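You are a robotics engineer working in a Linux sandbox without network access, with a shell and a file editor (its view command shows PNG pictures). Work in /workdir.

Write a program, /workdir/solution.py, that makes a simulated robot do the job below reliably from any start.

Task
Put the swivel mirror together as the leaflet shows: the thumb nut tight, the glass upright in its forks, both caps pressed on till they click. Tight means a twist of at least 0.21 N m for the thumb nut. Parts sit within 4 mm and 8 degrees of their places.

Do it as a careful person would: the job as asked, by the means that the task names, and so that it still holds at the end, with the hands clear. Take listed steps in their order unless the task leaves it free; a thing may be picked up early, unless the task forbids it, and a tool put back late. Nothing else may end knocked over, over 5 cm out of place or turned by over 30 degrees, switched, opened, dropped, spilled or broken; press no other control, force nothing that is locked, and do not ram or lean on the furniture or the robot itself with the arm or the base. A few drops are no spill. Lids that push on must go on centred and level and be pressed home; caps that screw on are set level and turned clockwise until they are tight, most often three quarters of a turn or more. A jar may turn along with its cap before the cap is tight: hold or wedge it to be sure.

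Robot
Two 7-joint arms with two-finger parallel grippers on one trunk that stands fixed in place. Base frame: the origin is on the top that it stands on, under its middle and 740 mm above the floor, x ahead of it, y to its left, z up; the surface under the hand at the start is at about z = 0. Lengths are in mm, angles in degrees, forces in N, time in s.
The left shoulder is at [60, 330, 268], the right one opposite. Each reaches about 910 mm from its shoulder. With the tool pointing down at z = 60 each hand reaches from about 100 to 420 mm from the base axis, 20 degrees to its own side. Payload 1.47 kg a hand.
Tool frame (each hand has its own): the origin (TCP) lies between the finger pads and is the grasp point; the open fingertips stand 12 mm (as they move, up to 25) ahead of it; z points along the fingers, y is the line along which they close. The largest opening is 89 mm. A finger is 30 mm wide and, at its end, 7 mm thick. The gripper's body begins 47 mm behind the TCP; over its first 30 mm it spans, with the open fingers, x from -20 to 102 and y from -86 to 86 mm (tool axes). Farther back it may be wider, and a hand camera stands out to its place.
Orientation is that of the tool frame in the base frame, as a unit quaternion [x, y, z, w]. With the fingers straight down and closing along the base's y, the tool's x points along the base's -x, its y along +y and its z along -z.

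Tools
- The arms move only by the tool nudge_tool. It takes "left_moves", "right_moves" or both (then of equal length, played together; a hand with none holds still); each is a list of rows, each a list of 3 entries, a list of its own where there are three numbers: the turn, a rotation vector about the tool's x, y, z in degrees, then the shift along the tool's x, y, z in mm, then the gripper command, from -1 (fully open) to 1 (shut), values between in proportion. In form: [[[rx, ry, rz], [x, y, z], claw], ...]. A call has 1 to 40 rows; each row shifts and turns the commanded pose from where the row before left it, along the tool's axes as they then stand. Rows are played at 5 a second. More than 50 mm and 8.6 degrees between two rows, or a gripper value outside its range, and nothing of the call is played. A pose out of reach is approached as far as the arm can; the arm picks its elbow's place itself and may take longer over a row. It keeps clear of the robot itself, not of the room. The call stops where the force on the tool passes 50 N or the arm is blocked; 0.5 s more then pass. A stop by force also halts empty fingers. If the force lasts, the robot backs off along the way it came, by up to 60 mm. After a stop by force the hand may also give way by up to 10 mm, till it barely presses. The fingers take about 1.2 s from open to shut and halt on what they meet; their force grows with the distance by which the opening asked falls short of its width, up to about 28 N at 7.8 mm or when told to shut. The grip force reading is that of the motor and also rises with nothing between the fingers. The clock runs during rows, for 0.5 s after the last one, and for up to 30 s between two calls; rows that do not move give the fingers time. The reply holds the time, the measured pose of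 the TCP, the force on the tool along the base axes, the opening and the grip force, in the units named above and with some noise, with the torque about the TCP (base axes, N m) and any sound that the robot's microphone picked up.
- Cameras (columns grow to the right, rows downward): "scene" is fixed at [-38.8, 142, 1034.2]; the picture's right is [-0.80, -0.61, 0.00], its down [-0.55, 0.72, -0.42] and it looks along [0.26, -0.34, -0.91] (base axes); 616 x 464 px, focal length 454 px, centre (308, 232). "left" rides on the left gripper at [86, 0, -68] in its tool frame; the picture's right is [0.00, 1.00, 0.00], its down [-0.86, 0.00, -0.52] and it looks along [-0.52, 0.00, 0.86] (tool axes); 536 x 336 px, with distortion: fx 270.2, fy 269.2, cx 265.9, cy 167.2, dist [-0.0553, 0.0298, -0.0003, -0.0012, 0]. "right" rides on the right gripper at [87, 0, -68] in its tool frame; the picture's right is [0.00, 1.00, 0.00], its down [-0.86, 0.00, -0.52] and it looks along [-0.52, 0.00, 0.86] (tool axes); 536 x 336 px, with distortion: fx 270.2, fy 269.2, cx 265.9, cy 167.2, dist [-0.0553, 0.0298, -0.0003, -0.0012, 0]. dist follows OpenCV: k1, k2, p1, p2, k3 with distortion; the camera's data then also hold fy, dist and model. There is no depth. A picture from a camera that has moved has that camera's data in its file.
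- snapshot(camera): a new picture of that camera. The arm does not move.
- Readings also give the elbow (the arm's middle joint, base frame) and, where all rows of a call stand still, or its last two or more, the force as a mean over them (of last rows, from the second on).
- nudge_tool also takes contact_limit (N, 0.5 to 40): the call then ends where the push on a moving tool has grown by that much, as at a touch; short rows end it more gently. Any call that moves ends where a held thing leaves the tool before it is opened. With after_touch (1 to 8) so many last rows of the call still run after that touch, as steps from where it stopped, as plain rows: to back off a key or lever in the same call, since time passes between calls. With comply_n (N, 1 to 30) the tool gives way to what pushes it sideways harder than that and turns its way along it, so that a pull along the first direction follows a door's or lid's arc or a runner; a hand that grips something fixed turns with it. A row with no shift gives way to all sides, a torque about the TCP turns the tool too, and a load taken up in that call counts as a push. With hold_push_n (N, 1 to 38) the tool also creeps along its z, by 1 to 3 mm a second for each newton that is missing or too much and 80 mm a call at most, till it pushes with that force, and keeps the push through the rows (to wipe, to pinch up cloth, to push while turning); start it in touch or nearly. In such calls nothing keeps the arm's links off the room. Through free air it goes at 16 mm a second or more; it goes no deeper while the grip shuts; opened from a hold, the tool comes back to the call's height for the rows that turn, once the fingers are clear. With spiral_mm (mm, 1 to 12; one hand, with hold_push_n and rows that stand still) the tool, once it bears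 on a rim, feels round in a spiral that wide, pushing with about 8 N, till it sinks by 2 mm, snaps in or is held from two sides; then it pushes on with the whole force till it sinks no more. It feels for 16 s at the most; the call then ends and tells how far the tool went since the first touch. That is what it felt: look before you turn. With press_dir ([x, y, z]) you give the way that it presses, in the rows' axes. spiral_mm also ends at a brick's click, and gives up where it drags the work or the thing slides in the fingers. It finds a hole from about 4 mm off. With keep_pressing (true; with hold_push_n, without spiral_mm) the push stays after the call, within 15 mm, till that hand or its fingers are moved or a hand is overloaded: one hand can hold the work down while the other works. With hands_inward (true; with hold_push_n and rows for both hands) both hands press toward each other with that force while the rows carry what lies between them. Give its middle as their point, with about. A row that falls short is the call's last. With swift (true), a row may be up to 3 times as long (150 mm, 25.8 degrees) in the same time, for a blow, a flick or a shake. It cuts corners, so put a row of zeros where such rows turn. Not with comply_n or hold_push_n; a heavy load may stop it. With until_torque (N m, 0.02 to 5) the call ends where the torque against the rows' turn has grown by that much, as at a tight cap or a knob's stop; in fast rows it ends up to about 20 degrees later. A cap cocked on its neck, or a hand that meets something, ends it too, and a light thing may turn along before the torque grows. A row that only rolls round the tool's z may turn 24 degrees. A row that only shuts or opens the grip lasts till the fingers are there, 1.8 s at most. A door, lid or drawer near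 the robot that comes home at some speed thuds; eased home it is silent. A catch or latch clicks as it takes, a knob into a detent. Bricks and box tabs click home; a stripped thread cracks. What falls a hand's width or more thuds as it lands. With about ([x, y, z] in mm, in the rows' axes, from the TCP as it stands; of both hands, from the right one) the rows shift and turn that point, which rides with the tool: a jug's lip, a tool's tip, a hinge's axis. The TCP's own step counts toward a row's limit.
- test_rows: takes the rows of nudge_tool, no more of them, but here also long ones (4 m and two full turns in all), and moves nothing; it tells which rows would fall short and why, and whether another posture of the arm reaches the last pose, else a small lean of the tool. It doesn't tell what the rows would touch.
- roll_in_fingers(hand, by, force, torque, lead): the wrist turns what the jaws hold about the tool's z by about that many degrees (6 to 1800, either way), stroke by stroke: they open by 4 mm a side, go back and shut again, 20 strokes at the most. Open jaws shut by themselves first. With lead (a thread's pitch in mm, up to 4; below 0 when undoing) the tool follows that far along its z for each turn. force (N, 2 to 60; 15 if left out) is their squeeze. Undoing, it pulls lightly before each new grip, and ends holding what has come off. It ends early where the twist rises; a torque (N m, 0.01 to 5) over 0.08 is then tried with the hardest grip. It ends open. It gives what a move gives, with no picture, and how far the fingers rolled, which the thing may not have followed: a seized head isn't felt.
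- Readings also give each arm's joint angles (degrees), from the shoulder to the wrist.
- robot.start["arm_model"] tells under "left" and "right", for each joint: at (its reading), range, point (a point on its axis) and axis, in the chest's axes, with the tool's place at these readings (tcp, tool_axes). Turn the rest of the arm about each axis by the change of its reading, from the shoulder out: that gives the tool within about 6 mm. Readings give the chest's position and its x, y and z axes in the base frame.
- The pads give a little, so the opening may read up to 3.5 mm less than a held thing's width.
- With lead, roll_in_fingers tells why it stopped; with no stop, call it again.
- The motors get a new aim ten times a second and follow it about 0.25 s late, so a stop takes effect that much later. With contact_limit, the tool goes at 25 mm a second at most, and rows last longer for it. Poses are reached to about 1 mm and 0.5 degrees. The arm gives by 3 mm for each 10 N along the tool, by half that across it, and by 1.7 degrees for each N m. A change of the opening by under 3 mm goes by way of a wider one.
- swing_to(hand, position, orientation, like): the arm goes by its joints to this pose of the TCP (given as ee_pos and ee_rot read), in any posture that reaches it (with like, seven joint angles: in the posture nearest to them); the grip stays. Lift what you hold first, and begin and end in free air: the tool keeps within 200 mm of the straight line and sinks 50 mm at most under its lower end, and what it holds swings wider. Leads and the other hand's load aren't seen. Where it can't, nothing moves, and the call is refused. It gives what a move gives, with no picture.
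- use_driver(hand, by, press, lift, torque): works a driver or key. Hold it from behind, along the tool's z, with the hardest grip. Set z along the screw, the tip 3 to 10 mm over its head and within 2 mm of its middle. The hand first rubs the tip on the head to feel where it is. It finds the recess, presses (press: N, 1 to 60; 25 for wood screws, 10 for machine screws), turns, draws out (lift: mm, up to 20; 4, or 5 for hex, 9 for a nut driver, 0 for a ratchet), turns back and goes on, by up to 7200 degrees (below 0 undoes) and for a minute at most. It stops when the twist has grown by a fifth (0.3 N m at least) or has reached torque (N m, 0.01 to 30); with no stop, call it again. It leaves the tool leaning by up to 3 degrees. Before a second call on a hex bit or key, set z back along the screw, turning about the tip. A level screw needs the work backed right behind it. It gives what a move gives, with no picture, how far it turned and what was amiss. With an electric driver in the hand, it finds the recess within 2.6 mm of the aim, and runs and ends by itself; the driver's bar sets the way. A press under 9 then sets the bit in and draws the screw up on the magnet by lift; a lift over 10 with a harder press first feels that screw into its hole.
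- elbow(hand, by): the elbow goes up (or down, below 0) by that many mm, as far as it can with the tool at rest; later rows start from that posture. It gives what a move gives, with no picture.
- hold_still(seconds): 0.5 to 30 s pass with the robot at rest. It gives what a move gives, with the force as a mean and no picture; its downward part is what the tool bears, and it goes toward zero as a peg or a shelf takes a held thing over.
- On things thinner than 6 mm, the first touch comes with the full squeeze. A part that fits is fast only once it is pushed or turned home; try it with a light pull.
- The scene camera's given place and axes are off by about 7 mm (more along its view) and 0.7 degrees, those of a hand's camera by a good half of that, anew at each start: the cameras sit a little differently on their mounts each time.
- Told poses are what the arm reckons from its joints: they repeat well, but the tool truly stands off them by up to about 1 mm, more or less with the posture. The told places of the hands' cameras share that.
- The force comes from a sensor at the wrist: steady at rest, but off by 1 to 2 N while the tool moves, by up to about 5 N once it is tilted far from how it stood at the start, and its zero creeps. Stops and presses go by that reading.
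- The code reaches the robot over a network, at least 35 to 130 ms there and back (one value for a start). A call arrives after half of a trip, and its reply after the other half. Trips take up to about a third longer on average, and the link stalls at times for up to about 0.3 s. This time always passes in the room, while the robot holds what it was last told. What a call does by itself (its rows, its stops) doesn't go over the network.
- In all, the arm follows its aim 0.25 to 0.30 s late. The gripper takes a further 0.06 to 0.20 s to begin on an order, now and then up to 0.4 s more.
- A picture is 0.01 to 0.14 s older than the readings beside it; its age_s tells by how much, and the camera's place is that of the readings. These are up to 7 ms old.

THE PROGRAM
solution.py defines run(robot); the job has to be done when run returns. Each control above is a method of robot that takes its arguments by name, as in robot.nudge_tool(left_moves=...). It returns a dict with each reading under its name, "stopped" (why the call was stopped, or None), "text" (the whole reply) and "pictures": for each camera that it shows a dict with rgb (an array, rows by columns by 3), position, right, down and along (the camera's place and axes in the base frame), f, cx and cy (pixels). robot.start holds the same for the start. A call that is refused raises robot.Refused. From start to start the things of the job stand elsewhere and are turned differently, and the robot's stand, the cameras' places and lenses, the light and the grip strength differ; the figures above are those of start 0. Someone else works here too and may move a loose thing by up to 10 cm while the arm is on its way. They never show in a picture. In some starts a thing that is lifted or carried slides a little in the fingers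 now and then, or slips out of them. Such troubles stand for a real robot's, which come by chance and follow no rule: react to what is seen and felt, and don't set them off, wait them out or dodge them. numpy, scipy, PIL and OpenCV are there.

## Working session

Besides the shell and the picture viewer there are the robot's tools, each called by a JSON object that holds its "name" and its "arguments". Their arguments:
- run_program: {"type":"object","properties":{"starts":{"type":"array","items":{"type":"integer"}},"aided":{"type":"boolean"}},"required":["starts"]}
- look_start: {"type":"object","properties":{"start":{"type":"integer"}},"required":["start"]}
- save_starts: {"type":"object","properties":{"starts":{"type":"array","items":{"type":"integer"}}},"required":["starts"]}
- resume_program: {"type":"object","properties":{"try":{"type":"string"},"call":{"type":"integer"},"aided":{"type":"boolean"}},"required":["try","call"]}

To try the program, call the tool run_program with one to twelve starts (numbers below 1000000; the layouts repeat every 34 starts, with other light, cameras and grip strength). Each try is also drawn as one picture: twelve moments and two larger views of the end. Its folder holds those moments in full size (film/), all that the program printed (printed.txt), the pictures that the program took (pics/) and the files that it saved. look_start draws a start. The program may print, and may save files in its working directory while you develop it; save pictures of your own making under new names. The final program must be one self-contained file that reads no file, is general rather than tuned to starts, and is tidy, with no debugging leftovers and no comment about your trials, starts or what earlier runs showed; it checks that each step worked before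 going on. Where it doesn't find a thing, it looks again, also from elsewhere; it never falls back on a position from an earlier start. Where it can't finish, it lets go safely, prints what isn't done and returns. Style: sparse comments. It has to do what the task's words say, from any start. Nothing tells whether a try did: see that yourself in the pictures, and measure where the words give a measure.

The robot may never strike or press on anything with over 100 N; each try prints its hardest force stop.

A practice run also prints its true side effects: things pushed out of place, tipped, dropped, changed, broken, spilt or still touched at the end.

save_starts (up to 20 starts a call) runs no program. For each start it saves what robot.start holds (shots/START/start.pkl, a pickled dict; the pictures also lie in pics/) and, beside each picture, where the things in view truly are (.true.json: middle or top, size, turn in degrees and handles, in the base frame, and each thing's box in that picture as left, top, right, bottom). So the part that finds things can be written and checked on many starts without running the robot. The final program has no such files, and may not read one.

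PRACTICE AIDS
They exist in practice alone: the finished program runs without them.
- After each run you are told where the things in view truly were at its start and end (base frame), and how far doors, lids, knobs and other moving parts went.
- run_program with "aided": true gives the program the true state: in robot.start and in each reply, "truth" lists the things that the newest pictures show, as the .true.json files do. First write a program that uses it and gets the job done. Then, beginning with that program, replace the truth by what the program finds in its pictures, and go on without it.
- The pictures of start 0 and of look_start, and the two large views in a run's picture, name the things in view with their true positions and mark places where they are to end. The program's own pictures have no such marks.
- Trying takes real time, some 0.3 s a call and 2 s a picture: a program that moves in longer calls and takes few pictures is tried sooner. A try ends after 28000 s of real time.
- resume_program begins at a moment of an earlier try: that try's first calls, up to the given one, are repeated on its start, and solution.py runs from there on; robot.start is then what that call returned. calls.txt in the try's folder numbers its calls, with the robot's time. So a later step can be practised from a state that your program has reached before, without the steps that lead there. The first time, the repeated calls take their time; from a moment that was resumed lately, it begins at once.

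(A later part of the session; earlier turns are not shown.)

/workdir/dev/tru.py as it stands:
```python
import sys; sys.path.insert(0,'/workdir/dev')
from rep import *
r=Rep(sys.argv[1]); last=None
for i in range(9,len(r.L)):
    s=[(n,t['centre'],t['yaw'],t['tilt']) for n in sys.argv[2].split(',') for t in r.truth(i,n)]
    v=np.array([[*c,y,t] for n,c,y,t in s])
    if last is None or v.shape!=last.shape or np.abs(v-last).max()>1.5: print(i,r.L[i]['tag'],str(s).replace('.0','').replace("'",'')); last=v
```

```bash
cd /workdir && for s in 105 108 109 110; do echo "== $s"; grep -B4 "slipped" runs/018_start$s/trace.txt | cut -c1-250; done; python3 dev/tru.py 018_start103 "leaflet,bar" | tail -20;  python3 dev/tru.py 018_start102 "leaflet,bar" | tail
```

```text
== 105
#293 565/1098 hold_ l pick/note_grip/look  [229.0, 250.7, 29.7] F [0.0, 0.1, -0.1] T [-0.02, 0.01, 0.0] op 22.10 28.10 
#294 SNAP 60 left upset/pick/note_grip/look
#295 568/1104 nudge l back_out/rise/line  [229.4, 250.4, 90.0] F [0.0, 0.1, -1.0] T [-0.01, 0.01, 0.0] op 22.10 27.70 
#296 570/1110 swing l travel/follow/swing dq 36 q [4, -20, 9, 128, 0, 70, 58] [434.8, 243.0, 285.4] F [1.3, 4.4, 1.1] T [-0.4, 0.15, -0.02] op 0.00 22.80 STOP stopped (left hand): the held thing left the tool heard: thud
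PRINT the cross bar slipped out of the left hand
== 108
#278 525/1042 nudge l grip/open_to/stay  [271.8, 115.7, 26.6] F [-0.5, -0.3, 0.6] T [-0.02, 0.05, -0.02] op 22.10 28.00 
#279 526/1044 hold_ l pick/note_grip/look  [271.8, 115.7, 26.6] F [-0.1, -0.2, -0.2] T [0.02, 0.02, 0.0] op 22.10 27.90 
#280 SNAP 58 left upset/pick/note_grip/look
#281 528/1048 nudge l back_out/rise/line  [272.0, 115.1, 72.2] F [0.3, -0.6, 0.8] T [0.08, 0.0, -0.01] op 0.00 21.00 STOP row 7 (left hand): the held thing left the tool
PRINT the cross bar slipped out of the left hand
== 109
#114 219/427 nudge r grip/open_to/stay  [302.5, -229.1, 33.9] F [-0.6, -0.9, -1.7] T [0.03, 0.07, -0.04] op 27.50 20.10 
#115 220/429 hold_ r pick/note_grip/look  [302.5, -229.1, 33.9] F [-0.4, -1.0, -1.6] T [0.04, 0.08, -0.04] op 27.50 19.70 
#116 SNAP 25 right move/pick/note_grip/look
#117 222/432 nudge r back_out/rise/line  [301.9, -229.3, 93.4] F [-0.2, -0.9, -1.9] T [0.0, 0.09, -0.05] op 0.00 15.10 
PRINT the thumb nut slipped out of the right hand
--
#317 618/1221 nudge l grip/open_to/stay  [306.7, -340.7, 41.5] F [0.1, 0.1, 0.1] T [-0.04, 0.01, -0.01] op 16.00 19.50 
#318 619/1222 hold_ l pick/note_grip/look  [306.7, -340.7, 41.5] F [0.1, 0.3, 0.4] T [0.01, -0.01, -0.01] op 16.00 20.40 
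#319 SNAP 65 left move/pick/note_grip/look
#320 622/1227 nudge l back_out/rise/line  [307.1, -340.5, 101.1] F [0.1, 0.6, -0.4] T [-0.11, 0.01, 0.0] op 0.00 14.40 
PRINT the cross bar slipped out of the left hand
--
#345 SNAP 71 left upset/pick/note_grip/look
#346 661/1283 nudge l back_out/rise/line  [259.6, -20.8, 114.5] F [0.0, 0.4, -0.1] T [-0.06, -0.01, -0.01] op 20.30 0.00 
  make way right 50 [  0. -34.   0. 106.  -0. 107.  -0.] 111.49 True 167.53
#347 662/1285 swing r make_way/follow/swing dq 26 q [10, -15, 0, 129, -5, 81, -15] [387.3, -293.1, 242.7] F [2.3, 1.0, 10.5] T [0.11, 0.0, 0.0] op 49.70 0.20 STOP stopped (left hand): the held thing left the tool
PRINT the sleeve slipped out of the left hand
== 110
#76 140/260 nudge l grip/open_to/stay  [518.5, 307.3, 30.0] F [-0.5, 0.3, -0.2] T [-0.04, -0.02, -0.01] op 27.60 27.10 
#77 141/262 hold_ l pick/note_grip/look  [518.5, 307.3, 30.0] F [-0.4, 0.2, -0.1] T [-0.04, -0.01, -0.02] op 27.60 26.90 
#78 SNAP 18 left move/pick/note_grip/look
#79 143/266 nudge l back_out/rise/line  [518.9, 307.4, 90.1] F [-0.4, 0.0, 0.0] T [0.0, -0.05, -0.04] op 0.00 21.90 STOP row 7 (left hand): the held thing left the tool
PRINT the thumb nut slipped out of the left hand
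--
#135 SNAP 31 right move/pick/note_grip/look
#136 255/477 nudge r back_out/rise/line  [224.6, -518.5, 91.0] F [-0.1, 0.2, -0.2] T [-0.04, 0.01, -0.03] op 22.80 27.00 
#137 258/483 swing r follow/swing/swing dq 7 q [-8, 2, -19, 146, -22, 71, 58] [220.4, -504.0, 76.9] F [0.3, 0.4, -0.2] T [-0.07, 0.06, -0.01] op 22.80 27.90 
#138 261/488 swing r follow/swing/swing dq 3 q [32, 15, -59, 137, -17, 81, 151] [228.4, -527.5, 114.4] F [-0.1, 0.3, -0.5] T [-0.07, 0.08, -0.02] op 0.00 22.30 STOP stopped (right hand): the held thing left the tool
PRINT the cap slipped out of the right hand
9 #32 pick/reach_for [(leaflet, [425, 320, 133], -5, 0)]
20 #98 seek/peer []
40 #192 inspect/peer [(leaflet, [606, -66, 133], -86, 0)]
41 #195 inspect/peer []
42 #199 pick/reach_for [(leaflet, [606, -66, 133], -86, 0)]
46 #223 seek/peer []
47 #227 inspect/peer [(leaflet, [606, -66, 133], -86, 0)]
53 #257 seek/peer []
54 #261 inspect/peer [(leaflet, [606, -66, 133], -86, 0)]
55 #265 inspect/peer []
56 #271 pick/reach_for [(leaflet, [606, -66, 133], -86, 0)]
70 #339 seek/peer []Traceback (most recent call last):
  File "/workdir/dev/tru.py", line 7, in <module>
    if last is None or v.shape!=last.shape or np.abs(v-last).max()>1.5: print(i,r.L[i]['tag'],str(s).replace('.0','').replace("'",'')); last=v
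                                              ~~~~~~~~~~~~~~~~~~^^
    return umr_maximum(a, axis, None, out, keepdims, initial, where)
ValueError: zero-size array to reduction operation maximum which has no identity
Traceback (most recent call last):
  File "/workdir/dev/tru.py", line 7, in <module>
    if last is None or v.shape!=last.shape or np.abs(v-last).max()>1.5: print(i,r.L[i]['tag'],str(s).replace('.0','').replace("'",'')); last=v
                                              ~~~~~~~~~~~~~~~~~~^^
ValueError: zero-size array to reduction operation maximum which has no identity
```

```bash
cd /workdir && for s in 102 108 111; do echo "== $s"; grep -B5 -E "not where|no clear" runs/018_start$s/trace.txt | cut -c1-200; done
```

```text
== 102
  fit thumb nut q 0.97 at [190.16 263.18  -0.06] 159.55 moved [-0.48  0.28 -0.06] [-0.  0.  0.] bare 0.00
#32 64/101 nudge l pick/reach_for/line {'contact_limit': 5} [191.2, 264.3, 59.2] F [0.7, 0.3, 0.0] T [-0.05, 0.1, 0.0] op 49.00 0.10 
#33 65/103 hold_ l pick/reach_for/look  [191.3, 264.3, 59.3] F [0.6, 0.1, 0.0] T [-0.03, 0.08, -0.01] op 49.00 0.20 
#34 SNAP 10 left move/pick/reach_for/look
  fit thumb nut q 0.47 at [190.16 263.19  -0.05] 159.55 moved [ 0.    0.01 -0.05] [-0.  0. -0.] bare 0.50
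PRINT the thumb nut is not where it was
== 108
  fit cap q 1.00 at [ 171.17 -485.07   11.89] -78.38 moved [0.31 0.21 0.31] [ 0.   -0.   -1.39] bare 0.00
#220 423/849 nudge r pick/reach_for/line {'contact_limit': 5} [166.2, -485.8, 57.0] F [0.2, -0.2, -0.3] T [0.02, 0.06, 0.0] op 42.90 0.10 
#221 424/850 hold_ r pick/reach_for/look  [166.3, -485.8, 57.2] F [0.3, -0.3, -0.2] T [0.03, 0.06, -0.01] op 42.90 0.10 
#222 SNAP 45 right move/pick/reach_for/look
  fit cap q 0.47 at [ 171.13 -485.09   11.86] -78.26 moved [-0.03 -0.02  0.29] [ 0.   -0.    0.12] bare 0.50
PRINT the cap is not where it was
== 111
#96 188/345 nudge l reach_for/open_to/stay  [455.8, 517.2, 222.9] F [0.0, -0.5, 0.0] T [0.1, 0.01, 0.0] op 47.90 0.10 
#97 190/348 swing l travel/follow/swing dq 1 q [-20, 31, -1, 98, -1, 84, -3] [471.3, 491.5, 89.1] F [0.0, 0.6, 0.0] T [-0.08, -0.01, -0.01] op 47.90 0.10 
#98 192/349 hold_ l pick/reach_for/look  [471.4, 491.5, 89.0] F [-0.3, 0.5, 0.0] T [-0.05, -0.03, -0.01] op 47.90 0.00 
#99 SNAP 23 left move/pick/reach_for/look
  fit thumb nut q 0.00 at [470.13 491.3   14.47] 170.41 moved [0. 0. 0.] [0. 0. 0.] bare 1.00
PRINT the thumb nut is not where it was
--
#141 290/568 nudge l reach_for/open_to/stay  [548.2, 552.5, 211.9] F [0.0, 0.4, -0.5] T [-0.08, 0.01, -0.07] op 47.90 0.00 
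#142 295/574 swing l travel/follow/swing dq 1 q [-43, 51, 16, 77, 25, 94, -140] [550.8, 465.4, 86.8] F [-0.5, 2.8, -1.5] T [-0.44, 0.01, -0.02] op 47.90 0.10 
#143 296/575 hold_ l pick/reach_for/look  [550.8, 465.3, 86.9] F [-0.4, 2.8, -1.5] T [-0.44, 0.02, -0.03] op 47.90 0.10 
#144 SNAP 34 left move/pick/reach_for/look
  fit thumb nut q 0.45 at [543.64 439.35  13.64] 165.73 moved [-1.32 -3.07 -0.01] [ 0.   -0.    0.74] bare 0.00
PRINT the thumb nut is not where it was
--
#271 542/1040 nudge l pick/reach_for/line {'contact_limit': 5} [341.4, 520.8, 26.6] F [0.3, 0.1, 0.1] T [0.03, 0.07, -0.02] op 41.70 0.00 
#272 543/1043 nudge l grip/open_to/stay  [341.4, 520.8, 26.9] F [0.1, -0.2, 0.1] T [-0.03, 0.04, -0.04] op 21.90 27.40 
#273 544/1045 hold_ l pick/note_grip/look  [341.4, 520.8, 26.9] F [-0.1, 0.1, 0.0] T [0.1, -0.01, -0.02] op 21.90 27.90 
#274 SNAP 61 left upset/pick/note_grip/look
#275 546/1050 nudge l back_out/rise/line  [341.5, 520.7, 86.2] F [0.0, -0.1, -1.0] T [0.03, 0.01, -0.04] op 21.90 28.30 
PRINT the left arm has no clear way
```

```bash
cd /workdir && cat dev/tru.py; sed -i 's/    if last is None or v.shape/    if not v.size: continue\n    if last is None or v.shape/' dev/tru.py; python3 dev/tru.py 018_start103 "leaflet"; python3 dev/tru.py 018_start102 "leaflet"; grep -h "DROP post" runs/017_*/trace.txt; sed -n '/UPSET cross/,/RIGHT cross/p' runs/018_start103/trace.txt | grep -v -E "SNAP|hold_" | cut -c1-190 | sed -n 8,50p
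```

```text
import sys; sys.path.insert(0,'/workdir/dev')
from rep import *
r=Rep(sys.argv[1]); last=None
for i in range(9,len(r.L)):
    s=[(n,t['centre'],t['yaw'],t['tilt']) for n in sys.argv[2].split(',') for t in r.truth(i,n)]
    v=np.array([[*c,y,t] for n,c,y,t in s])
    if last is None or v.shape!=last.shape or np.abs(v-last).max()>1.5: print(i,r.L[i]['tag'],str(s).replace('.0','').replace("'",'')); last=v
9 #32 pick/reach_for [(leaflet, [425, 320, 133], -5, 0)]
27 #142 seek/peer [(leaflet, [426, 328, 133], -7, 0)]
34 #187 seek/peer [(leaflet, [427, 334, 133], -8, 0)]
9 #31 pick/reach_for [(leaflet, [604, -66, 133], -86, 0)]
34 #155 inspect/peer [(leaflet, [606, -66, 133], -86, 0)]
DROP post free [ 216.81 -404.85   71.68] [([154.0, -402.0, 21.0], -77.0, 104)]
DROP post near [ 431.03 -106.24  178.8 ] [([399.0, -45.0, 8.0], 1.0, 90)]
DROP post free [237.25 -10.16  66.34] [([-572.0, 11.0, -732.0], -64.0, 90)]
DROP post near [ 433.83 -232.43  178.42] [([467.0, -173.0, 27.0], -28.0, 110)]
DROP post free [ 160.34 -403.64   69.69] [([284.0, -469.0, 8.0], -54.0, 90)]
DROP post free [ 138.34 -337.14  136.46] [([268.0, -317.0, 8.0], 169.0, 90)]
DROP post near [490.16  31.82 179.9 ] [([534.0, 47.0, 28.0], 113.0, 111)]
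DROP post free [ 309.04 -386.02  148.41] [([255.0, -127.0, 8.0], 150.0, 90)]
#381 703/1281 nudge r pick/reach_for/line {'contact_limit': 5} [292.5, 34.0, 26.5] F [0.4, -0.5, -0.2] T [0.11, 0.03, 0.01] op 41.60 0.00 
#382 704/1283 nudge r grip/open_to/stay  [292.7, 34.1, 26.4] F [0.2, -1.0, 0.3] T [0.25, -0.03, 0.0] op 22.10 27.70 
#385 707/1290 nudge r back_out/rise/line  [292.5, 33.8, 86.9] F [0.4, -0.8, -0.7] T [0.15, 0.04, 0.0] op 22.10 28.10 
#386 709/1293 swing r travel/follow/swing dq 4 q [49, -6, -4, 103, 0, 82, 40] [378.0, -12.2, 350.7] F [0.5, -0.8, -0.5] T [0.16, 0.05, 0.0] op 22.10 27.80 
#387 712/1296 swing r travel/follow/swing dq 2 q [0, 60, -2, 68, 0, 132, 88] [426.5, -340.8, 98.8] F [0.2, -0.5, -0.6] T [0.09, -0.02, -0.12] op 22.10 27.80 
#388 714/1298 nudge r upset/line  [426.5, -340.5, 65.7] F [0.2, -0.2, -0.4] T [0.08, -0.05, -0.06] op 22.10 28.30 
#389 715/1299 nudge r upset/open_to/stay  [426.5, -340.5, 65.6] F [0.2, -0.4, -0.4] T [0.09, -0.05, -0.09] op 49.60 0.50 
#390 716/1300 nudge r upset/line  [456.1, -341.0, 71.0] F [-0.1, -0.5, -0.7] T [0.09, -0.01, -0.11] op 49.60 0.10 
#391 717/1301 nudge r upset/rise/line  [456.1, -340.8, 111.1] F [0.1, -0.6, -0.6] T [0.1, -0.02, -0.12] op 49.60 0.10 
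#392 720/1303 swing l follow/swing/swing dq 2 q [26, -8, 5, 123, -4, 40, 5] [518.7, 69.3, 303.1] F [0.0, -0.3, -0.3] T [0.05, -0.01, 0.02] op 41.20 0.10 
#393 721/1306 swing l follow/swing/swing dq 2 q [52, -11, 9, 143, -7, -2, 9] [310.3, -148.5, 294.8] F [-1.1, -0.4, 0.6] T [0.09, -0.02, 0.1] op 41.20 0.10 
found again cross bar [ 478.26 -365.2     7.94] 0.67/0 0.67/0 0.65/90 0.64/90 0.64/90 0.63/90
#396 726/1312 swing l travel/follow/swing dq 1 q [52, 13, 4, 134, -6, -22, 2] [381.8, -190.2, 217.3] F [0.1, -0.3, 1.4] T [0.18, 0.11, 0.0] op 40.70 0.00 
  make way left 5 [ -0.  -5.  -0. 103.  -0.  82.   0.] 412.00 True 414.77
#399 732/1320 swing l follow/swing/swing dq 3 q [29, 4, -1, 119, -2, 30, 1] [574.3, 56.3, 255.5] F [0.3, -0.4, 0.3] T [0.07, 0.08, 0.02] op 40.70 0.00 
#400 734/1322 swing l follow/swing/swing dq 1 q [1, -5, -1, 103, 0, 82, 0] [509.7, 329.2, 349.5] F [0.4, 0.5, -0.5] T [-0.08, 0.06, 0.01] op 40.70 0.00 
#401 737/1324 swing r travel/follow/swing dq 5 q [-20, -8, -4, 105, -1, 84, 35] [452.9, -515.3, 355.5] F [0.3, -0.6, -0.2] T [0.13, 0.03, 0.0] op 49.60 0.10  heard: thud, thud, thud
#404 743/1331 swing r travel/follow/swing dq 0 q [-44, -40, 0, 130, 0, 90, 76] [255.0, -519.4, 355.1] F [0.4, -1.0, 0.2] T [0.18, 0.03, 0.0] op 49.60 0.00 
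#407 750/1340 swing r travel/follow/swing dq 1 q [-9, 13, 1, 80, 0, 87, -38] [595.1, -406.4, 354.2] F [0.1, -1.2, -0.4] T [0.21, -0.02, 0.0] op 49.60 0.00 
#410 753/1343 swing r travel/follow/swing dq 1 q [-9, -17, 1, 114, 0, 84, -68] [444.8, -379.5, 354.9] F [0.3, -1.1, -0.2] T [0.19, 0.03, 0.0] op 49.60 0.00 
#413 757/1347 swing r travel/follow/swing dq 1 q [45, -52, -1, 136, -1, 96, -136] [212.3, -185.3, 354.8] F [0.2, -0.9, -0.1] T [0.17, 0.01, 0.0] op 49.60 0.00 
#416 762/1352 swing l travel/follow/swing dq 3 q [42, 24, 3, 64, -1, 92, 105] [475.1, -79.7, 354.6] F [0.1, 0.4, -0.2] T [-0.06, 0.04, 0.0] op 41.20 0.10 
#419 766/1355 swing r travel/follow/swing dq 3 q [-21, -52, -2, 153, -2, 79, -142] [269.6, -421.9, 252.6] F [0.3, -0.8, 0.0] T [0.15, 0.02, 0.0] op 49.60 0.00 
#422 769/1358 swing r travel/follow/swing dq 1 q [-26, -18, 1, 115, 0, 84, -116] [405.5, -492.3, 355.1] F [0.2, -1.3, -0.1] T [0.21, 0.0, 0.01] op 49.60 0.10 
#425 774/1362 swing r travel/follow/swing dq 2 q [-14, 18, -2, 72, 1, 89, 14] [600.2, -484.5, 354.6] F [0.2, -1.5, 0.0] T [0.25, 0.01, 0.01] op 49.60 0.00 
#428 780/1367 swing r travel/follow/swing dq 10 q [-69, 5, -4, 108, 35, 104, -136] [302.5, -627.1, 295.2] F [0.4, -0.8, -0.1] T [0.13, 0.0, 0.13] op 49.60 0.10 
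#431 783/1372 swing r travel/follow/swing dq 5 q [-121, -12, -6, 124, 18, 114, -157] [-11.9, -548.8, 294.8] F [0.5, -1.2, 0.2] T [0.13, 0.05, 0.21] op 49.60 0.00 
#434 787/1376 swing r travel/follow/swing dq 1 q [-94, 25, 6, 79, 25, 118, -144] [180.8, -746.8, 295.2] F [0.4, -1.1, 0.2] T [0.13, 0.01, 0.16] op 49.60 0.00 
#437 790/1380 swing l travel/follow/swing dq 8 q [55, 2, 8, 94, 0, 84, 153] [285.1, -101.7, 354.6] F [0.0, 0.4, -0.6] T [-0.06, 0.02, 0.01] op 41.20 0.00 
#440 797/1386 swing r travel/follow/swing dq 4 q [-29, 28, -4, 58, 2, 94, 28] [573.2, -635.2, 354.2] F [0.3, -1.1, 0.2] T [0.19, 0.01, 0.01] op 49.60 0.10 
  make way left 5 [ -0.  -5.  -0. 103.  -0.  82.   0.] 325.74 True 378.38
#443 803/1392 swing l make_way/follow/swing dq 9 q [8, -5, -8, 103, -1, 83, 1] [510.6, 330.7, 350.3] F [0.2, 0.5, -0.3] T [-0.09, 0.05, 0.01] op 40.70 0.10 
#444 805/1393 swing r travel/follow/swing dq 0 q [20, 9, 0, 85, 0, 86, 21] [547.7, -146.2, 354.8] F [0.3, -1.1, 0.4] T [0.19, 0.01, 0.01] op 49.60 0.20 
#447 808/1397 swing r travel/follow/swing dq 1 q [-14, 37, -1, 61, 0, 82, 15] [682.3, -495.1, 252.2] F [0.1, -1.0, -0.1] T [0.18, -0.02, 0.0] op 49.60 0.10 
#450 813/1404 swing r follow/swing/swing dq 4 q [27, 2, 4, 84, 0, 95, 50] [467.8, -94.6, 417.5] F [0.1, -1.0, 0.0] T [0.18, -0.01, 0.01] op 49.60 0.00 
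#451 816/1406 swing r follow/swing/swing dq 4 q [71, -34, 2, 106, 1, 108, 84] [128.1, -79.0, 470.6] F [0.2, -1.1, 0.4] T [0.18, 0.01, 0.01] op 49.60 0.00 
#452 818/1408 swing r travel/follow/swing dq 6 q [116, -30, 46, 103, -4, 144, 147] [-95.5, -325.0, 454.6] F [0.3, -1.1, -0.2] T [0.11, 0.02, 0.19] op 49.60 0.10 
#453 820/1410 swing r travel/follow/swing dq 4 q [119, -34, 50, 131, 5, 120, 154] [-96.8, -325.2, 294.7] F [0.3, -1.2, 0.2] T [0.11, 0.06, 0.19] op 49.60 0.00 
#456 826/1419 swing r travel/follow/swing dq 5 q [112, -31, 48, 102, -4, 144, 144] [-97.2, -325.0, 454.9] F [0.0, -1.3, -0.1] T [0.12, -0.01, 0.2] op 49.60 0.20 
#457 828/1421 swing r travel/follow/swing dq 0 q [75, -34, 0, 106, 0, 108, 101] [127.5, -79.3, 470.0] F [0.1, -1.0, 0.2] T [0.18, -0.01, 0.01] op 49.60 0.10 
#458 830/1423 swing r follow/swing/swing dq 1 q [16, -17, 1, 101, 0, 96, 74] [418.3, -224.3, 427.0] F [0.3, -1.2, -0.2] T [0.2, 0.01, 0.0] op 49.60 0.00 
#459 832/1425 swing r follow/swing/swing dq 6 q [-36, 0, -6, 96, 0, 84, 48] [415.3, -647.1, 355.1] F [0.2, -1.4, -0.2] T [0.22, 0.0, 0.01] op 49.60 0.00 
#462 836/1429 swing r travel/follow/swing dq 2 q [-74, -31, -2, 124, -1, 86, 44] [135.0, -639.8, 354.9] F [0.3, -1.2, 0.3] T [0.2, 0.02, 0.01] op 49.60 0.10 
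```

```bash
cd /workdir && wc -l src/*.py && cat src/a_geom.py src/b_arm.py src/c_move.py
```

```text
  149 src/a_geom.py
  122 src/b_arm.py
  344 src/c_move.py
  129 src/d_parts.py
  205 src/e_view.py
  277 src/f_table.py
  251 src/g_plan.py
  259 src/h_eyes.py
  305 src/i_job.py
 2041 total
"""Assembles the swivel mirror: dish, sleeve, cross bar, thumb nut, posts, glass, caps."""
import math
import re
from contextlib import contextmanager, suppress
from copy import copy
from dataclasses import dataclass, replace
from functools import cached_property, partial
from itertools import product

import cv2
import numpy as np
from scipy.sparse.csgraph import dijkstra
from scipy.spatial.transform import Rotation

HANDS = ("left", "right")
X, Y, Z = np.eye(3)


class Trouble(Exception):
    """A step did not work; it may be tried again."""


class NoWay(Trouble):
    """An arm can't get to where it is wanted."""


# ---------------------------------------------------------------- geometry

def norm(v):
    return np.linalg.norm(v, axis=-1)


def unit(v):
    return v / np.maximum(norm(v), 1e-9)[..., None]


def turn(vector):
    return Rotation.from_rotvec(vector, degrees=True).as_matrix()


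def turn_of(matrix):
    return Rotation.from_matrix(matrix).as_rotvec(degrees=True)


def frame(place=(0, 0, 0), axes=np.eye(3)):
    pose = np.eye(4)
    pose[:3, :3], pose[:3, 3] = axes, place
    return pose


def spin(vector):
    return frame(axes=turn(vector))


def inv(pose):
    return np.linalg.inv(pose)


def carry(pose, points):
    return np.asarray(points, float) @ pose[:3, :3].T + pose[:3, 3]


def raised(pose, by):
    return frame(Z * by) @ pose


def heading(v):
    return math.degrees(math.atan2(v[1], v[0]))


def lean(v):
    """Angle between a unit vector and the vertical."""
    return math.degrees(math.acos(np.clip(v[2], -1, 1)))


def wrap(angle, period=360.0):
    return (angle + period / 2) % period - period / 2


@dataclass(eq=False)
class Solid:
    """A box, or a body of revolution about its own z."""
    pose: np.ndarray
    half: tuple
    is_round: bool
    corners: np.ndarray
    outlined: bool = True

    def at(self, pose):
        return type(self)(pose @ self.pose, self.half, self.is_round, carry(pose, self.corners), self.outlined)

    def distance(self, points):
        p = np.abs((points - self.pose[:3, 3]) @ self.pose[:3, :3])
        if self.is_round:
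            gaps = [np.hypot(p[..., 0], p[..., 1]) - self.half[0], p[..., 2] - self.half[2]]
        else:
            gaps = [p[..., i] - self.half[i] for i in range(3)]
        return np.sqrt(sum(np.maximum(g, 0) ** 2 for g in gaps)) + np.minimum(np.maximum.reduce(gaps), 0)

    def hides(self, points, eye):
        """Which of the lines from the points to the eye pass through it."""
        start = (points - self.pose[:3, 3]) @ self.pose[:3, :3]
        way = (eye - points) @ self.pose[:3, :3] + 1e-9
        half = np.array(self.half) - 0.2
        middle, span = -start / way, half / np.abs(way)
        if self.is_round:
            square = (way[:, :2] ** 2).sum(1, keepdims=True)
            middle[:, :2] = -(start * way)[:, :2].sum(1, keepdims=True) / square
            inside = half[0] ** 2 - ((start + middle * way)[:, :2] ** 2).sum(1, keepdims=True)
            span[:, :2] = np.sqrt(np.maximum(inside, 0) / square)
        return np.maximum((middle - span).max(1), 0) < np.minimum((middle + span).min(1), 1)


def box(length, width, z0, z1, x=0.0, y=0.0):
    middle, half = (x, y, (z0 + z1) / 2), (length / 2, width / 2, (z1 - z0) / 2)
    return Solid(frame(middle), half, False, middle + np.array(list(product((-1, 1), repeat=3))) * half)


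def lathe(*profile, shape=Solid):
    """A convex body of revolution from (radius, height) pairs."""
    radii, heights = np.array(profile, float).T
    angles = np.linspace(0, 2 * math.pi, 48, endpoint=False)
    corners = np.vstack([np.c_[r * np.cos(angles), r * np.sin(angles), np.full(48, z)] for r, z in profile])
    return shape(frame(Z * (heights.min() + heights.max()) / 2), (radii.max(), radii.max(), np.ptp(heights) / 2),
                 True, corners)


def drum(radius, z0, z1, x=0.0, y=0.0):
    return lathe((radius, z0), (radius, z1)).at(frame((x, y, 0)))


def wall(yaw, distance):
    return box(600, 4000, 0, 1500, distance + 300).at(spin(Z * yaw))


def clearance(centres, radii, solids):
    """Least gap between the balls (..., n, 3) and the solids."""
    gap = np.full(centres.shape[:-2], 999.0)
    for solid in solids:
        gap = np.minimum(gap, (solid.distance(centres) - radii).min(-1))
    return gap


def ball_gap(centres, radii, others, other_radii):
    square = ((centres ** 2).sum(-1)[..., :, None] + (others ** 2).sum(-1)[..., None, :]
              - 2 * centres @ np.swapaxes(others, -1, -2))
    return (np.sqrt(np.maximum(square, 0)) - radii[:, None] - other_radii).min((-1, -2))


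# ---------------------------------------------------------------- the robot's shape

FULL_OPENING = 89.0
ELBOW_ROOM = 125.0      # no wall stands nearer to a shoulder
MAST = [drum(48, 0, 100), box(170, 54, 85, 118, x=-28),
        drum(22, 0, 900).at(frame((-8, 0, 110), turn(Y * -14)))]


def tip_reach(opening):
    """How far the fingertips stand ahead of the TCP."""
    return float(np.interp(opening, (0, 20, 44, 66, 89), (23.6, 24.0, 22.5, 18.5, 11.0)))


def pad_pose(opening):
    return frame(Z * (tip_reach(opening) - 8))


def hand_balls(opening):
    """The gripper with its camera as balls (x, y, z, radius) in the tool frame."""
    tip, pad = tip_reach(opening), opening / 2
    balls = []
    for side in (-1, 1):
        for x in (-11.5, 0, 11.5):
            balls += [(x, side * (pad + 3.5), tip - back, 3.8) for back in (3.3, 12, 22)]
        for x in (-8, 8):
            balls += [(x, side * (pad + 8), tip - back, 8) for back in (24, 38, 52)]
        balls += [(0, side * (pad + 24), tip - 68, 20), (0, side * (pad / 2 + 38), -75, 24),
                  (0, side * 15, -68, 21), (0, side * 22, -108, 37)]
    balls += [(0, 0, -145, 44), (94, 0, -80, 23), (72, 0, -106, 9), (55, 0, -120, 9), (-48, 0, -103, 30)]
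    return np.array(balls, float)


class Chain:
    """Kinematics of one arm; postures are in degrees and come in batches."""

    def __init__(self, model, chest):
        self.zero = np.array(model["at"], float)
        self.low, self.high = np.array(model["range"], float).T
        self.points = carry(chest, model["point"])
        self.axes = unit(np.array(model["axis"], float) @ chest[:3, :3].T)
        axes = Rotation.from_matrix(np.array(model["tool_axes"], float).T).as_matrix()
        self.tool = chest @ frame(model["tcp"], axes)
        self.shoulder = self.points[0]
        self.sense = np.sign(self.axes[0, 2])
        self.cross = np.cross(np.eye(3), self.axes[:, None, :])

    def forward(self, postures):
        angles = np.radians(np.atleast_2d(postures) - self.zero)
        sin, cos = np.sin(angles)[..., None, None], np.cos(angles)[..., None, None]
        steps = np.eye(3) + sin * self.cross + (1 - cos) * (self.cross @ self.cross)
        rot, shift = np.tile(np.eye(3), (len(angles), 1, 1)), np.zeros((len(angles), 3))
        points, axes = [], []
        for i in range(7):
            points.append(rot @ self.points[i] + shift)
            axes.append(rot @ self.axes[i])
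            rot = rot @ steps[:, i]
            shift = points[-1] - rot @ self.points[i]
        tools = np.tile(np.eye(4), (len(angles), 1, 1))
        tools[:, :3, :3], tools[:, :3, 3] = rot, shift
        return tools @ self.tool, np.stack(points, 1), np.stack(axes, 1)

    def solve(self, goals, seeds, rounds=25, margin=3.0):
        """Postures near the seeds that reach the goals, and which of them do."""
        q = np.array(np.atleast_2d(seeds), float)
        goals = np.broadcast_to(goals, (len(q), 4, 4))
        todo = np.arange(len(q))
        for _ in range(rounds):
            tools, points, axes = self.forward(q[todo])
            twist = Rotation.from_matrix(goals[todo, :3, :3] @ tools[:, :3, :3].transpose(0, 2, 1)).as_rotvec()
            error = np.hstack([(goals[todo, :3, 3] - tools[:, :3, 3]) / 300, twist])
            jac = np.concatenate([np.cross(axes, tools[:, None, :3, 3] - points) / 300, axes], 2)
            short = norm(error) > 4e-4
            todo, jac, error = todo[short], jac[short], error[short]
            if not len(todo):
                break
            damping = (1e-5 + 0.03 * norm(error) ** 2)[:, None, None] * np.eye(6)
            step = np.degrees(jac @ np.linalg.solve(jac.transpose(0, 2, 1) @ jac + damping, error[..., None]))[..., 0]
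            q[todo] += step * np.minimum(1, 35 / np.abs(step).max(1, keepdims=True))
            q[:, :6] = np.clip(q[:, :6], self.low[:6] + margin, self.high[:6] - margin)
        q[:, 6] = wrap(q[:, 6])
        reached = (q[:, 6] > self.low[6] + margin) & (q[:, 6] < self.high[6] - margin)
        reached[todo] = False
        return q, reached

    def elbow_up(self, goals):
        """Seed postures with the arm in the upright plane through the wrist."""
        way = goals[:, :3, 3] - 247 * goals[:, :3, 2] - self.shoulder
        bend = np.clip(np.hypot(way[:, 0], way[:, 1]) / 700, 0.3, 1)
        q = np.zeros((len(goals), 7))
        q[:, 0] = self.sense * np.degrees(np.arctan2(way[:, 1], way[:, 0]))
        q[:, 1], q[:, 3] = 130 * bend - 75, 215 - 150 * bend
        q[:, 5] = 180 - q[:, 1] - q[:, 3]
        tools, _, axes = self.forward(q)
        have, want = tools[:, :3, 1], goals[:, :3, 1]
        q[:, 6] = np.degrees(np.arctan2((np.cross(have, want) * axes[:, 6]).sum(1), (have * want).sum(1)))
        return q

    def link_balls(self, postures):
        """Tool poses, and the arm's links as balls from the shoulder out."""
        tools, p, a = self.forward(postures)
        a = self.sense * a
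        shoulder, elbow, wrist, flange = p[:, 1], p[:, 3], p[:, 4], p[:, 6]
        upper, fore, ahead = unit(p[:, 2] - shoulder), a[:, 4], tools[:, :3, 2]
        balls = [(shoulder, 56), (shoulder + 72 * a[:, 1], 52),
                 (shoulder + 72 * a[:, 1] + 60 * upper, 48), (shoulder + 55 * a[:, 1] + 115 * upper, 50),
                 (shoulder + 125 * upper, 52), (shoulder + 190 * upper, 50), (shoulder + 245 * upper, 50),
                 (elbow, 56), (elbow - 55 * a[:, 3], 50), (wrist - 300 * fore - 50 * a[:, 3], 50),
                 (wrist - 255 * fore, 50), (wrist - 200 * fore, 46), (wrist - 145 * fore, 46),
                 (wrist - 90 * fore + 35 * a[:, 5], 42), (wrist - 10 * fore + 50 * a[:, 5], 42),
                 (wrist, 50), (flange - 105 * ahead, 50), (flange - 50 * ahead, 44)]
        return tools, np.stack([b[0] for b in balls], 1), np.array([b[1] for b in balls], float)

    def shoulder_sweep(self):
        x, y, z = self.shoulder
        return drum(140, z - 60, z + 180, x, y)

    def column(self):
        x, y, z = self.shoulder
        return [drum(64, 0, 12, x, y), drum(48, 0, z, x, y), drum(60, z - 50, z + 56, x, y),
                box(50, 50, 15, 60, x - 65, y)]


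# ---------------------------------------------------------------- moving

CRUISE = 135.0      # long moves pass over all loose parts, wherever they stand


def aim(yaw, tilt=0.0):
    """Tool axes with the camera on the side of yaw and the fingers tipped that way by tilt."""
    return turn(Z * yaw) @ turn(Y * -tilt) @ np.diag([1.0, -1.0, -1.0])


def sweep(stops, step):
    """Postures along the straight ways between the stops."""
    return np.vstack([np.linspace(a, b, int(np.abs(b - a).max() / step) + 2) for a, b in zip(stops, stops[1:])])


class Arm:
    def __init__(self, rig, name):
        start = rig.robot.start
        self.rig, self.name = rig, name
        self.chain = Chain(start["arm_model"][name], frame(start["chest position"], np.array(start["chest axes"]).T))
        self.side = np.sign(self.chain.shoulder[1])
        self.claw = -1.0
        self.load = None
        self.load_pose = None
        self.load_bias = None       # how the camera misjudges the load's pose
        self.aimed = self.pose
        self.way_out = None         # height and opening that free the hand from its work
        self.shunned = []           # postures that gave trouble

    def read(self, what):
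        return np.array(self.rig.state[f"{self.name}_{what}"], float)

    @property
    def pose(self):
        return frame(self.read("ee_pos"), Rotation.from_quat(self.read("ee_rot")).as_matrix())

    @property
    def posture(self):
        return self.read("joint angles")

    @property
    def opening(self):
        return float(self.read("opening"))

    @property
    def roll(self):
        """The last joint's angle, growing with turns about the tool's z."""
        return self.chain.sense * self.posture[6]

    @property
    def other(self):
        return next(arm for arm in self.rig.arms if arm is not self)

    def tool_balls(self, opening=None, part=None, part_pose=None):
        if opening is None:
            opening, part, part_pose = self.opening, self.load, self.load_pose
        balls = hand_balls(opening)
        if part is None:
            return balls
        held = np.array(part.kind.balls, float)
        return np.vstack([balls, np.c_[carry(part_pose, held[:, :3]), held[:, 3]]])

    def balls(self, postures, tool_balls):
        tools, centres, radii = self.chain.link_balls(postures)
        ends = tool_balls[:, :3] @ tools[:, :3, :3].transpose(0, 2, 1) + tools[:, None, :3, 3]
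        return np.concatenate([centres, ends], 1), np.r_[radii, tool_balls[:, 3]]

    def room(self, postures, tool_balls, solids, mind_other=False):
        """Least gap to the table, the solids and the robot itself, for each posture."""
        centres, radii = self.balls(postures, tool_balls)
        gaps = [(centres[..., 2] - radii).min(1) * 4 + 4,
                clearance(centres[:, 5:], radii[5:], solids),
                clearance(centres[:, 5:], radii[5:], MAST + self.other.chain.column()) - 6,
                clearance(centres[:, 5:], radii[5:], [] if mind_other else [self.other.chain.shoulder_sweep()]),
                clearance(centres[:, 9:], radii[9:], self.chain.column()) - 18,
                ball_gap(centres[:, 12:], radii[12:], centres[:, :6], radii[:6])]
        if mind_other:
            others, other_radii = self.other.balls(self.other.posture, self.other.tool_balls())
            gaps.append(ball_gap(centres, radii, others[:, 1:], other_radii[1:]) - 12)
        return np.minimum.reduce(gaps)

    def strain(self, postures):
        """A cost for postures near a limit, stretched or with the elbow swung out."""
        spare = np.minimum(postures - self.chain.low, self.chain.high - postures)
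        return ((np.maximum(0, 1 - spare / [25, 20, 20, 10, 20, 20, 30]) ** 2).sum(1) * 4
                + np.maximum(0, 1 - (postures[:, 3] - 23) / 35) ** 2 * 6
                + (np.abs(postures[:, 2]) + np.abs(postures[:, 4])) / 150 + np.abs(postures[:, 6]) / 600)

    def rate(self, goals, lift, tool_balls, solids):
        """For each goal: the cost of working at it and up to lift above it, and the posture up there."""
        goals = np.array(goals)
        costs, tops = np.full(len(goals), np.inf), np.zeros((len(goals), 7))
        ends = tool_balls[:, :3] @ goals[:, :3, :3].transpose(0, 2, 1) + goals[:, None, :3, 3]
        open_goals = ((clearance(ends, tool_balls[:, 3], solids + MAST) > 1)
                      & (norm(goals[:, :3, 3] - 247 * goals[:, :3, 2] - self.chain.shoulder) < 730))
        for swivel in (0, 40, -40, 85, -85):
            which = np.flatnonzero(open_goals & (costs > 3))
            if not len(which):
                break
            q = self.chain.elbow_up(goals[which]) + swivel * np.array([-0.8, 0, 1, 0, 0, 0, 0])
            cost = np.zeros(len(which))
            for height in np.linspace(0, lift, 3):
                new, reached = self.chain.solve(raised(goals[which], height), q)
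                reached &= (np.abs(new - q).max(1) < 50) | (height == 0)
                which, q, cost = which[reached], new[reached], cost[reached]
                if not len(which):
                    break
                gap = self.room(q, tool_balls, solids)
                cost = np.maximum(cost, np.where(gap > 1, self.strain(q) + 30 / np.clip(gap, 1, 30), np.inf))
            else:
                cost = cost + sum(6.0 * (np.abs(q - posture).max(1) < 25) for posture in self.shunned)
                better = cost < costs[which]
                costs[which[better]], tops[which[better]] = cost[better], q[better]
        return costs, tops

    def roll_range(self, solids):
        """How far the open hand can roll either way from here."""
        ends = []
        for end in (-165, 165):
            rolls = np.linspace(self.roll, end, 60)
            postures = np.c_[np.tile(self.posture[:6], (60, 1)), self.chain.sense * rolls]
            room = self.room(postures, hand_balls(45), solids, True)
            ends.append(rolls[np.cumprod(room >= min(10, room[0])).sum() - 1])
        return ends

    def play(self, rows, **options):
        moves = [[[float(a) for a in spin_by], [float(a) for a in shift], self.claw] for spin_by, shift in rows]
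        reply = self.rig.call("nudge_tool", **{f"{self.name}_moves": moves}, **options)
        for spin_by, shift in rows:
            self.aimed = self.aimed @ frame(shift, turn(spin_by))
        gave_way = reply["stopped"] or options.keys() & {"hold_push_n", "comply_n"}
        if gave_way or norm((self.aimed - self.pose)[:3, 3]) > 4:
            self.aimed = self.pose
        return reply

    def line(self, goal, step=25.0, **options):
        """Moves the tool straight to the goal, step mm to a row."""
        pose = self.aimed
        twist, way = turn_of(pose[:3, :3].T @ goal[:3, :3]), goal[:3, 3] - pose[:3, 3]
        count = int(np.clip(math.ceil(max(norm(way) / step, norm(twist) / 7)), 1, 40))
        rows = [(twist / count, way / count @ pose[:3, :3] @ turn(twist * i / count)) for i in range(count)]
        return self.play(rows, **options)

    def trace(self, poses):
        """Takes the tool through closely spaced poses."""
        rows, pose = [], self.aimed
        for count, goal in enumerate(poses, 1):
            step = inv(pose) @ goal
            if norm(step[:3, 3]) > 22 or norm(turn_of(step[:3, :3])) > 6 or count == len(poses):
                rows.append((turn_of(step[:3, :3]), step[:3, 3]))
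                pose = goal
        for first in range(0, len(rows), 40):
            reply = self.play(rows[first:first + 40])
            if reply["stopped"]:
                break
        return reply

    def rise(self, by, step=25.0, **options):
        return self.line(raised(self.aimed, by), step, **options)

    def above(self, place):
        """How far the load is above the place."""
        return (self.pose @ self.load_pose - place)[2, 3]

    def ease(self, place, heights=(14, 8, 4, 0)):
        """Brings the load down to the place in stages, making up for what the joints fall short."""
        offset = np.zeros(3)
        for height in heights:
            stage = raised(place, height)
            if self.line(frame(offset) @ stage @ inv(self.load_pose), 8, contact_limit=6)["stopped"]:
                raise Trouble(f"the {self.load.name} touched something above its place")
            offset += (stage - self.pose @ self.load_pose)[:3, 3]

    def push(self, force, rows, **options):
        self.stay(rows, hold_push_n=force, press_dir=(-self.pose[2, :3]).tolist(), **options)

    def resists(self, way):
        """Whether what the hand holds stays put under a light pull that way."""
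        start = self.pose
        held = bool(self.line(frame(way * 5) @ self.aimed, 0.6, contact_limit=3)["stopped"])
        self.line(start, 2)
        return held

    def stay(self, rows=1, **options):
        return self.play([(np.zeros(3), np.zeros(3))] * rows, **options)

    def open_to(self, opening):
        self.claw = float(np.clip(1 - 2 * opening / FULL_OPENING, -1, 1))
        return self.stay()

    def back_out(self):
        """Goes straight up from the work; an empty hand lets go first."""
        if self.way_out:
            height, opening = self.way_out
            if self.load is None:
                self.open_to(opening)
            self.rise(max(height - self.pose[2, 3], 1), 10)
            self.way_out = None

    @cached_property
    def stations(self):
        """Easy postures all round the shoulder, with the tool pointing down."""
        goals = np.array([frame(self.chain.shoulder * (1, 1, 0) + turn(Z * way) @ (out, 0, height), aim(way))
                          for way in self.chain.sense * np.arange(-120, 76, 15)
                          for out in (260, 350, 450) for height in (240, 350, 470)])
        postures, reached = self.chain.solve(goals, self.chain.elbow_up(goals))
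        return postures[reached]

    def route(self, goal, solids, mind_other=True):
        """Postures from the present one to the goal, with clear ways between them; None if there are none."""
        ends, tool_balls = np.array([self.posture, goal]), self.tool_balls()
        tools = self.chain.forward(ends)[0]
        end_room = self.room(ends, tool_balls, solids, mind_other)
        if end_room[1] < 0:
            return None

        def lowest(poses):
            return (poses[:, 2, :3] @ tool_balls[:, :3].T - tool_balls[:, 3]).min(1) + poses[:, 2, 3]

        def clear(postures):
            poses = self.chain.forward(postures)[0]
            away = poses[:, None, :3, 3] - tools[:, :3, 3]
            floor = np.minimum(CRUISE, (lowest(tools) - 40 + norm(away[..., :2])).min(1))
            wanted = np.minimum(18, (np.minimum(end_room - 1, end_room * 0.7) + norm(away) * 0.07).min(1))
            return (lowest(poses) > floor) & (self.room(postures, tool_balls, solids, mind_other) > wanted)

        lifted = np.array([raised(tool, by) for by in (50, 100, 160, 250) for tool in tools])
        lifts, reached = self.chain.solve(lifted, np.tile(ends, (4, 1)))
        stops = np.vstack([lifts[reached], self.stations + np.eye(7)[6] * ends[:, 6].mean()])
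        stops = np.vstack([ends, stops[clear(stops)]])
        lengths = 12 + norm((stops[:, None] - stops) * (1, 1, 0.8, 0.8, 0.4, 0.4, 0.1))
        checked = set()
        for _ in range(600):
            before = dijkstra(lengths, indices=0, return_predecessors=True)[1]
            path = [1]
            while path[0] > 0:
                path.insert(0, before[path[0]])
            if path[0] < 0:
                return None
            for a, b in zip(path, path[1:]):
                if (a, b) not in checked and not clear(sweep(stops[[a, b]], 1.5)).all():
                    lengths[a, b] = lengths[b, a] = np.inf
                    # Ways like the blocked one are likely blocked too.
                    lengths[a] += norm(stops - stops[b]) < 40
                    lengths[:, b] += norm(stops - stops[a]) < 40
                    break
                checked.add((a, b))
            else:
                return stops[path]
        return None

    def swing(self, goal):
        """Goes straight in the joints, in pieces that bulge little from a straight line."""
        start = self.posture
        if np.abs(goal - start).max() < 0.3:
            return
        first, middle, last = self.chain.forward(np.linspace(start, goal, 3))[0]
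        bulge = middle[:3, 3] - (first[:3, 3] + last[:3, 3]) / 2
        if norm(bulge) > 90 or bulge[2] < -25:
            self.swing((start + goal) / 2)
            self.swing(goal)
            return
        try:
            reply = self.rig.call("swing_to", hand=self.name, position=last[:3, 3].tolist(), like=goal.tolist(),
                                  orientation=Rotation.from_matrix(last[:3, :3]).as_quat().tolist())
        except NoWay:
            reply = self.trace(self.chain.forward(sweep([start, goal], 0.4))[0])
        self.aimed = last
        if reply["stopped"] or norm(self.pose[:3, 3] - last[:3, 3]) > 12:
            self.aimed = self.pose
            raise Trouble(f"the {self.name} arm was held up on its way: {reply['stopped']}")

    def make_way(self, route, solids):
        """Moves aside if the other arm needs the room for its route."""
        centres, radii = self.other.balls(sweep(route, 6), self.other.tool_balls())
        rests = self.stations[self.chain.forward(self.stations)[0][:, 2, 3] > 300]
        rests = np.vstack([self.posture, rests[self.room(rests, self.tool_balls(), solids) > 15]])
        own, own_radii = self.balls(rests, self.tool_balls())
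        gaps = np.min([ball_gap(own[:, 1:], own_radii[1:], at, radii) for at in centres], 0)
        merits = (np.minimum(gaps, 50) * 3 + np.minimum(gaps, 110) + 30 * (np.arange(len(rests)) == 0)
                  - np.abs(rests - self.posture)[:, :4].max(1) / 5 - np.abs(rests[:, 0] + 15) / 4)
        for index in np.argsort(-merits)[:5]:
            aside = self.route(rests[index], solids) if index else []
            note('  make way', self.name, index, rests[index].round(), gaps[index], aside is not None, gaps.max()) if index or gaps[0] < 50 else 0  #D
            if aside is not None:
                self.follow(aside)
                return

    def follow(self, route):
        for posture in route[1:]:
            self.swing(posture)
            if norm(np.subtract(*self.chain.link_balls([self.posture, posture])[1])).max() > 120:
                raise NoWay(f"the {self.name} arm took another posture")

    def claim_route(self, goal, onward, solids):
        route = self.route(goal, solids, False)
        self.other.make_way(np.vstack([goal if route is None else route, onward]), solids)
        return self.route(goal, solids)

    def travel(self, goal, solids, sink=0.0):
        """Goes to the posture, with room to sink that far from it."""
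        below = self.chain.solve(raised(self.chain.forward(goal)[0], -sink), goal)[0]
        self.shunned.append(goal)
        route = self.claim_route(goal, below, solids)
        if route is None:
            # The arms may be in each other's way.
            self.make_way(self.other.stations[np.abs(self.other.stations[:, 0] - 30) < 5], solids)
            route = self.claim_route(goal, below, solids)
        if route is None:
            raise NoWay(f"the {self.name} arm has no clear way")
        self.follow(route)
        self.shunned.pop()


class Rig:
    """The robot's controls, with the newest readings."""

    def __init__(self, robot):
        self.robot, self.state = robot, robot.start
        self.arms = [Arm(self, name) for name in HANDS]
        self.clicks = 0

    def call(self, control, **arguments):
        try:
            self.state = getattr(self.robot, control)(**arguments)
        except self.robot.Refused as refusal:
            raise NoWay(f"{control} was refused: {refusal}") from None
        self.clicks += bool(re.search(r"heard:.*(snap|click)", self.state["text"]))
        for arm in self.arms:
            part = arm.load
            if part is not None and arm.opening < min(part.kind.width, part.kind.height) * 0.6:
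                arm.load, arm.way_out = None, arm.way_out or (arm.pose[2, 3], part.kind.width)
                part.lose(arm.pose[:3, 3])
                raise Trouble(f"the {part.name} slipped out of the {arm.name} hand")
        return self.state

    def settle(self, seconds=0.5):
        return self.call("hold_still", seconds=seconds)

    @property
    def body(self):
        return MAST + [solid for arm in self.arms for solid in arm.chain.column()]
```

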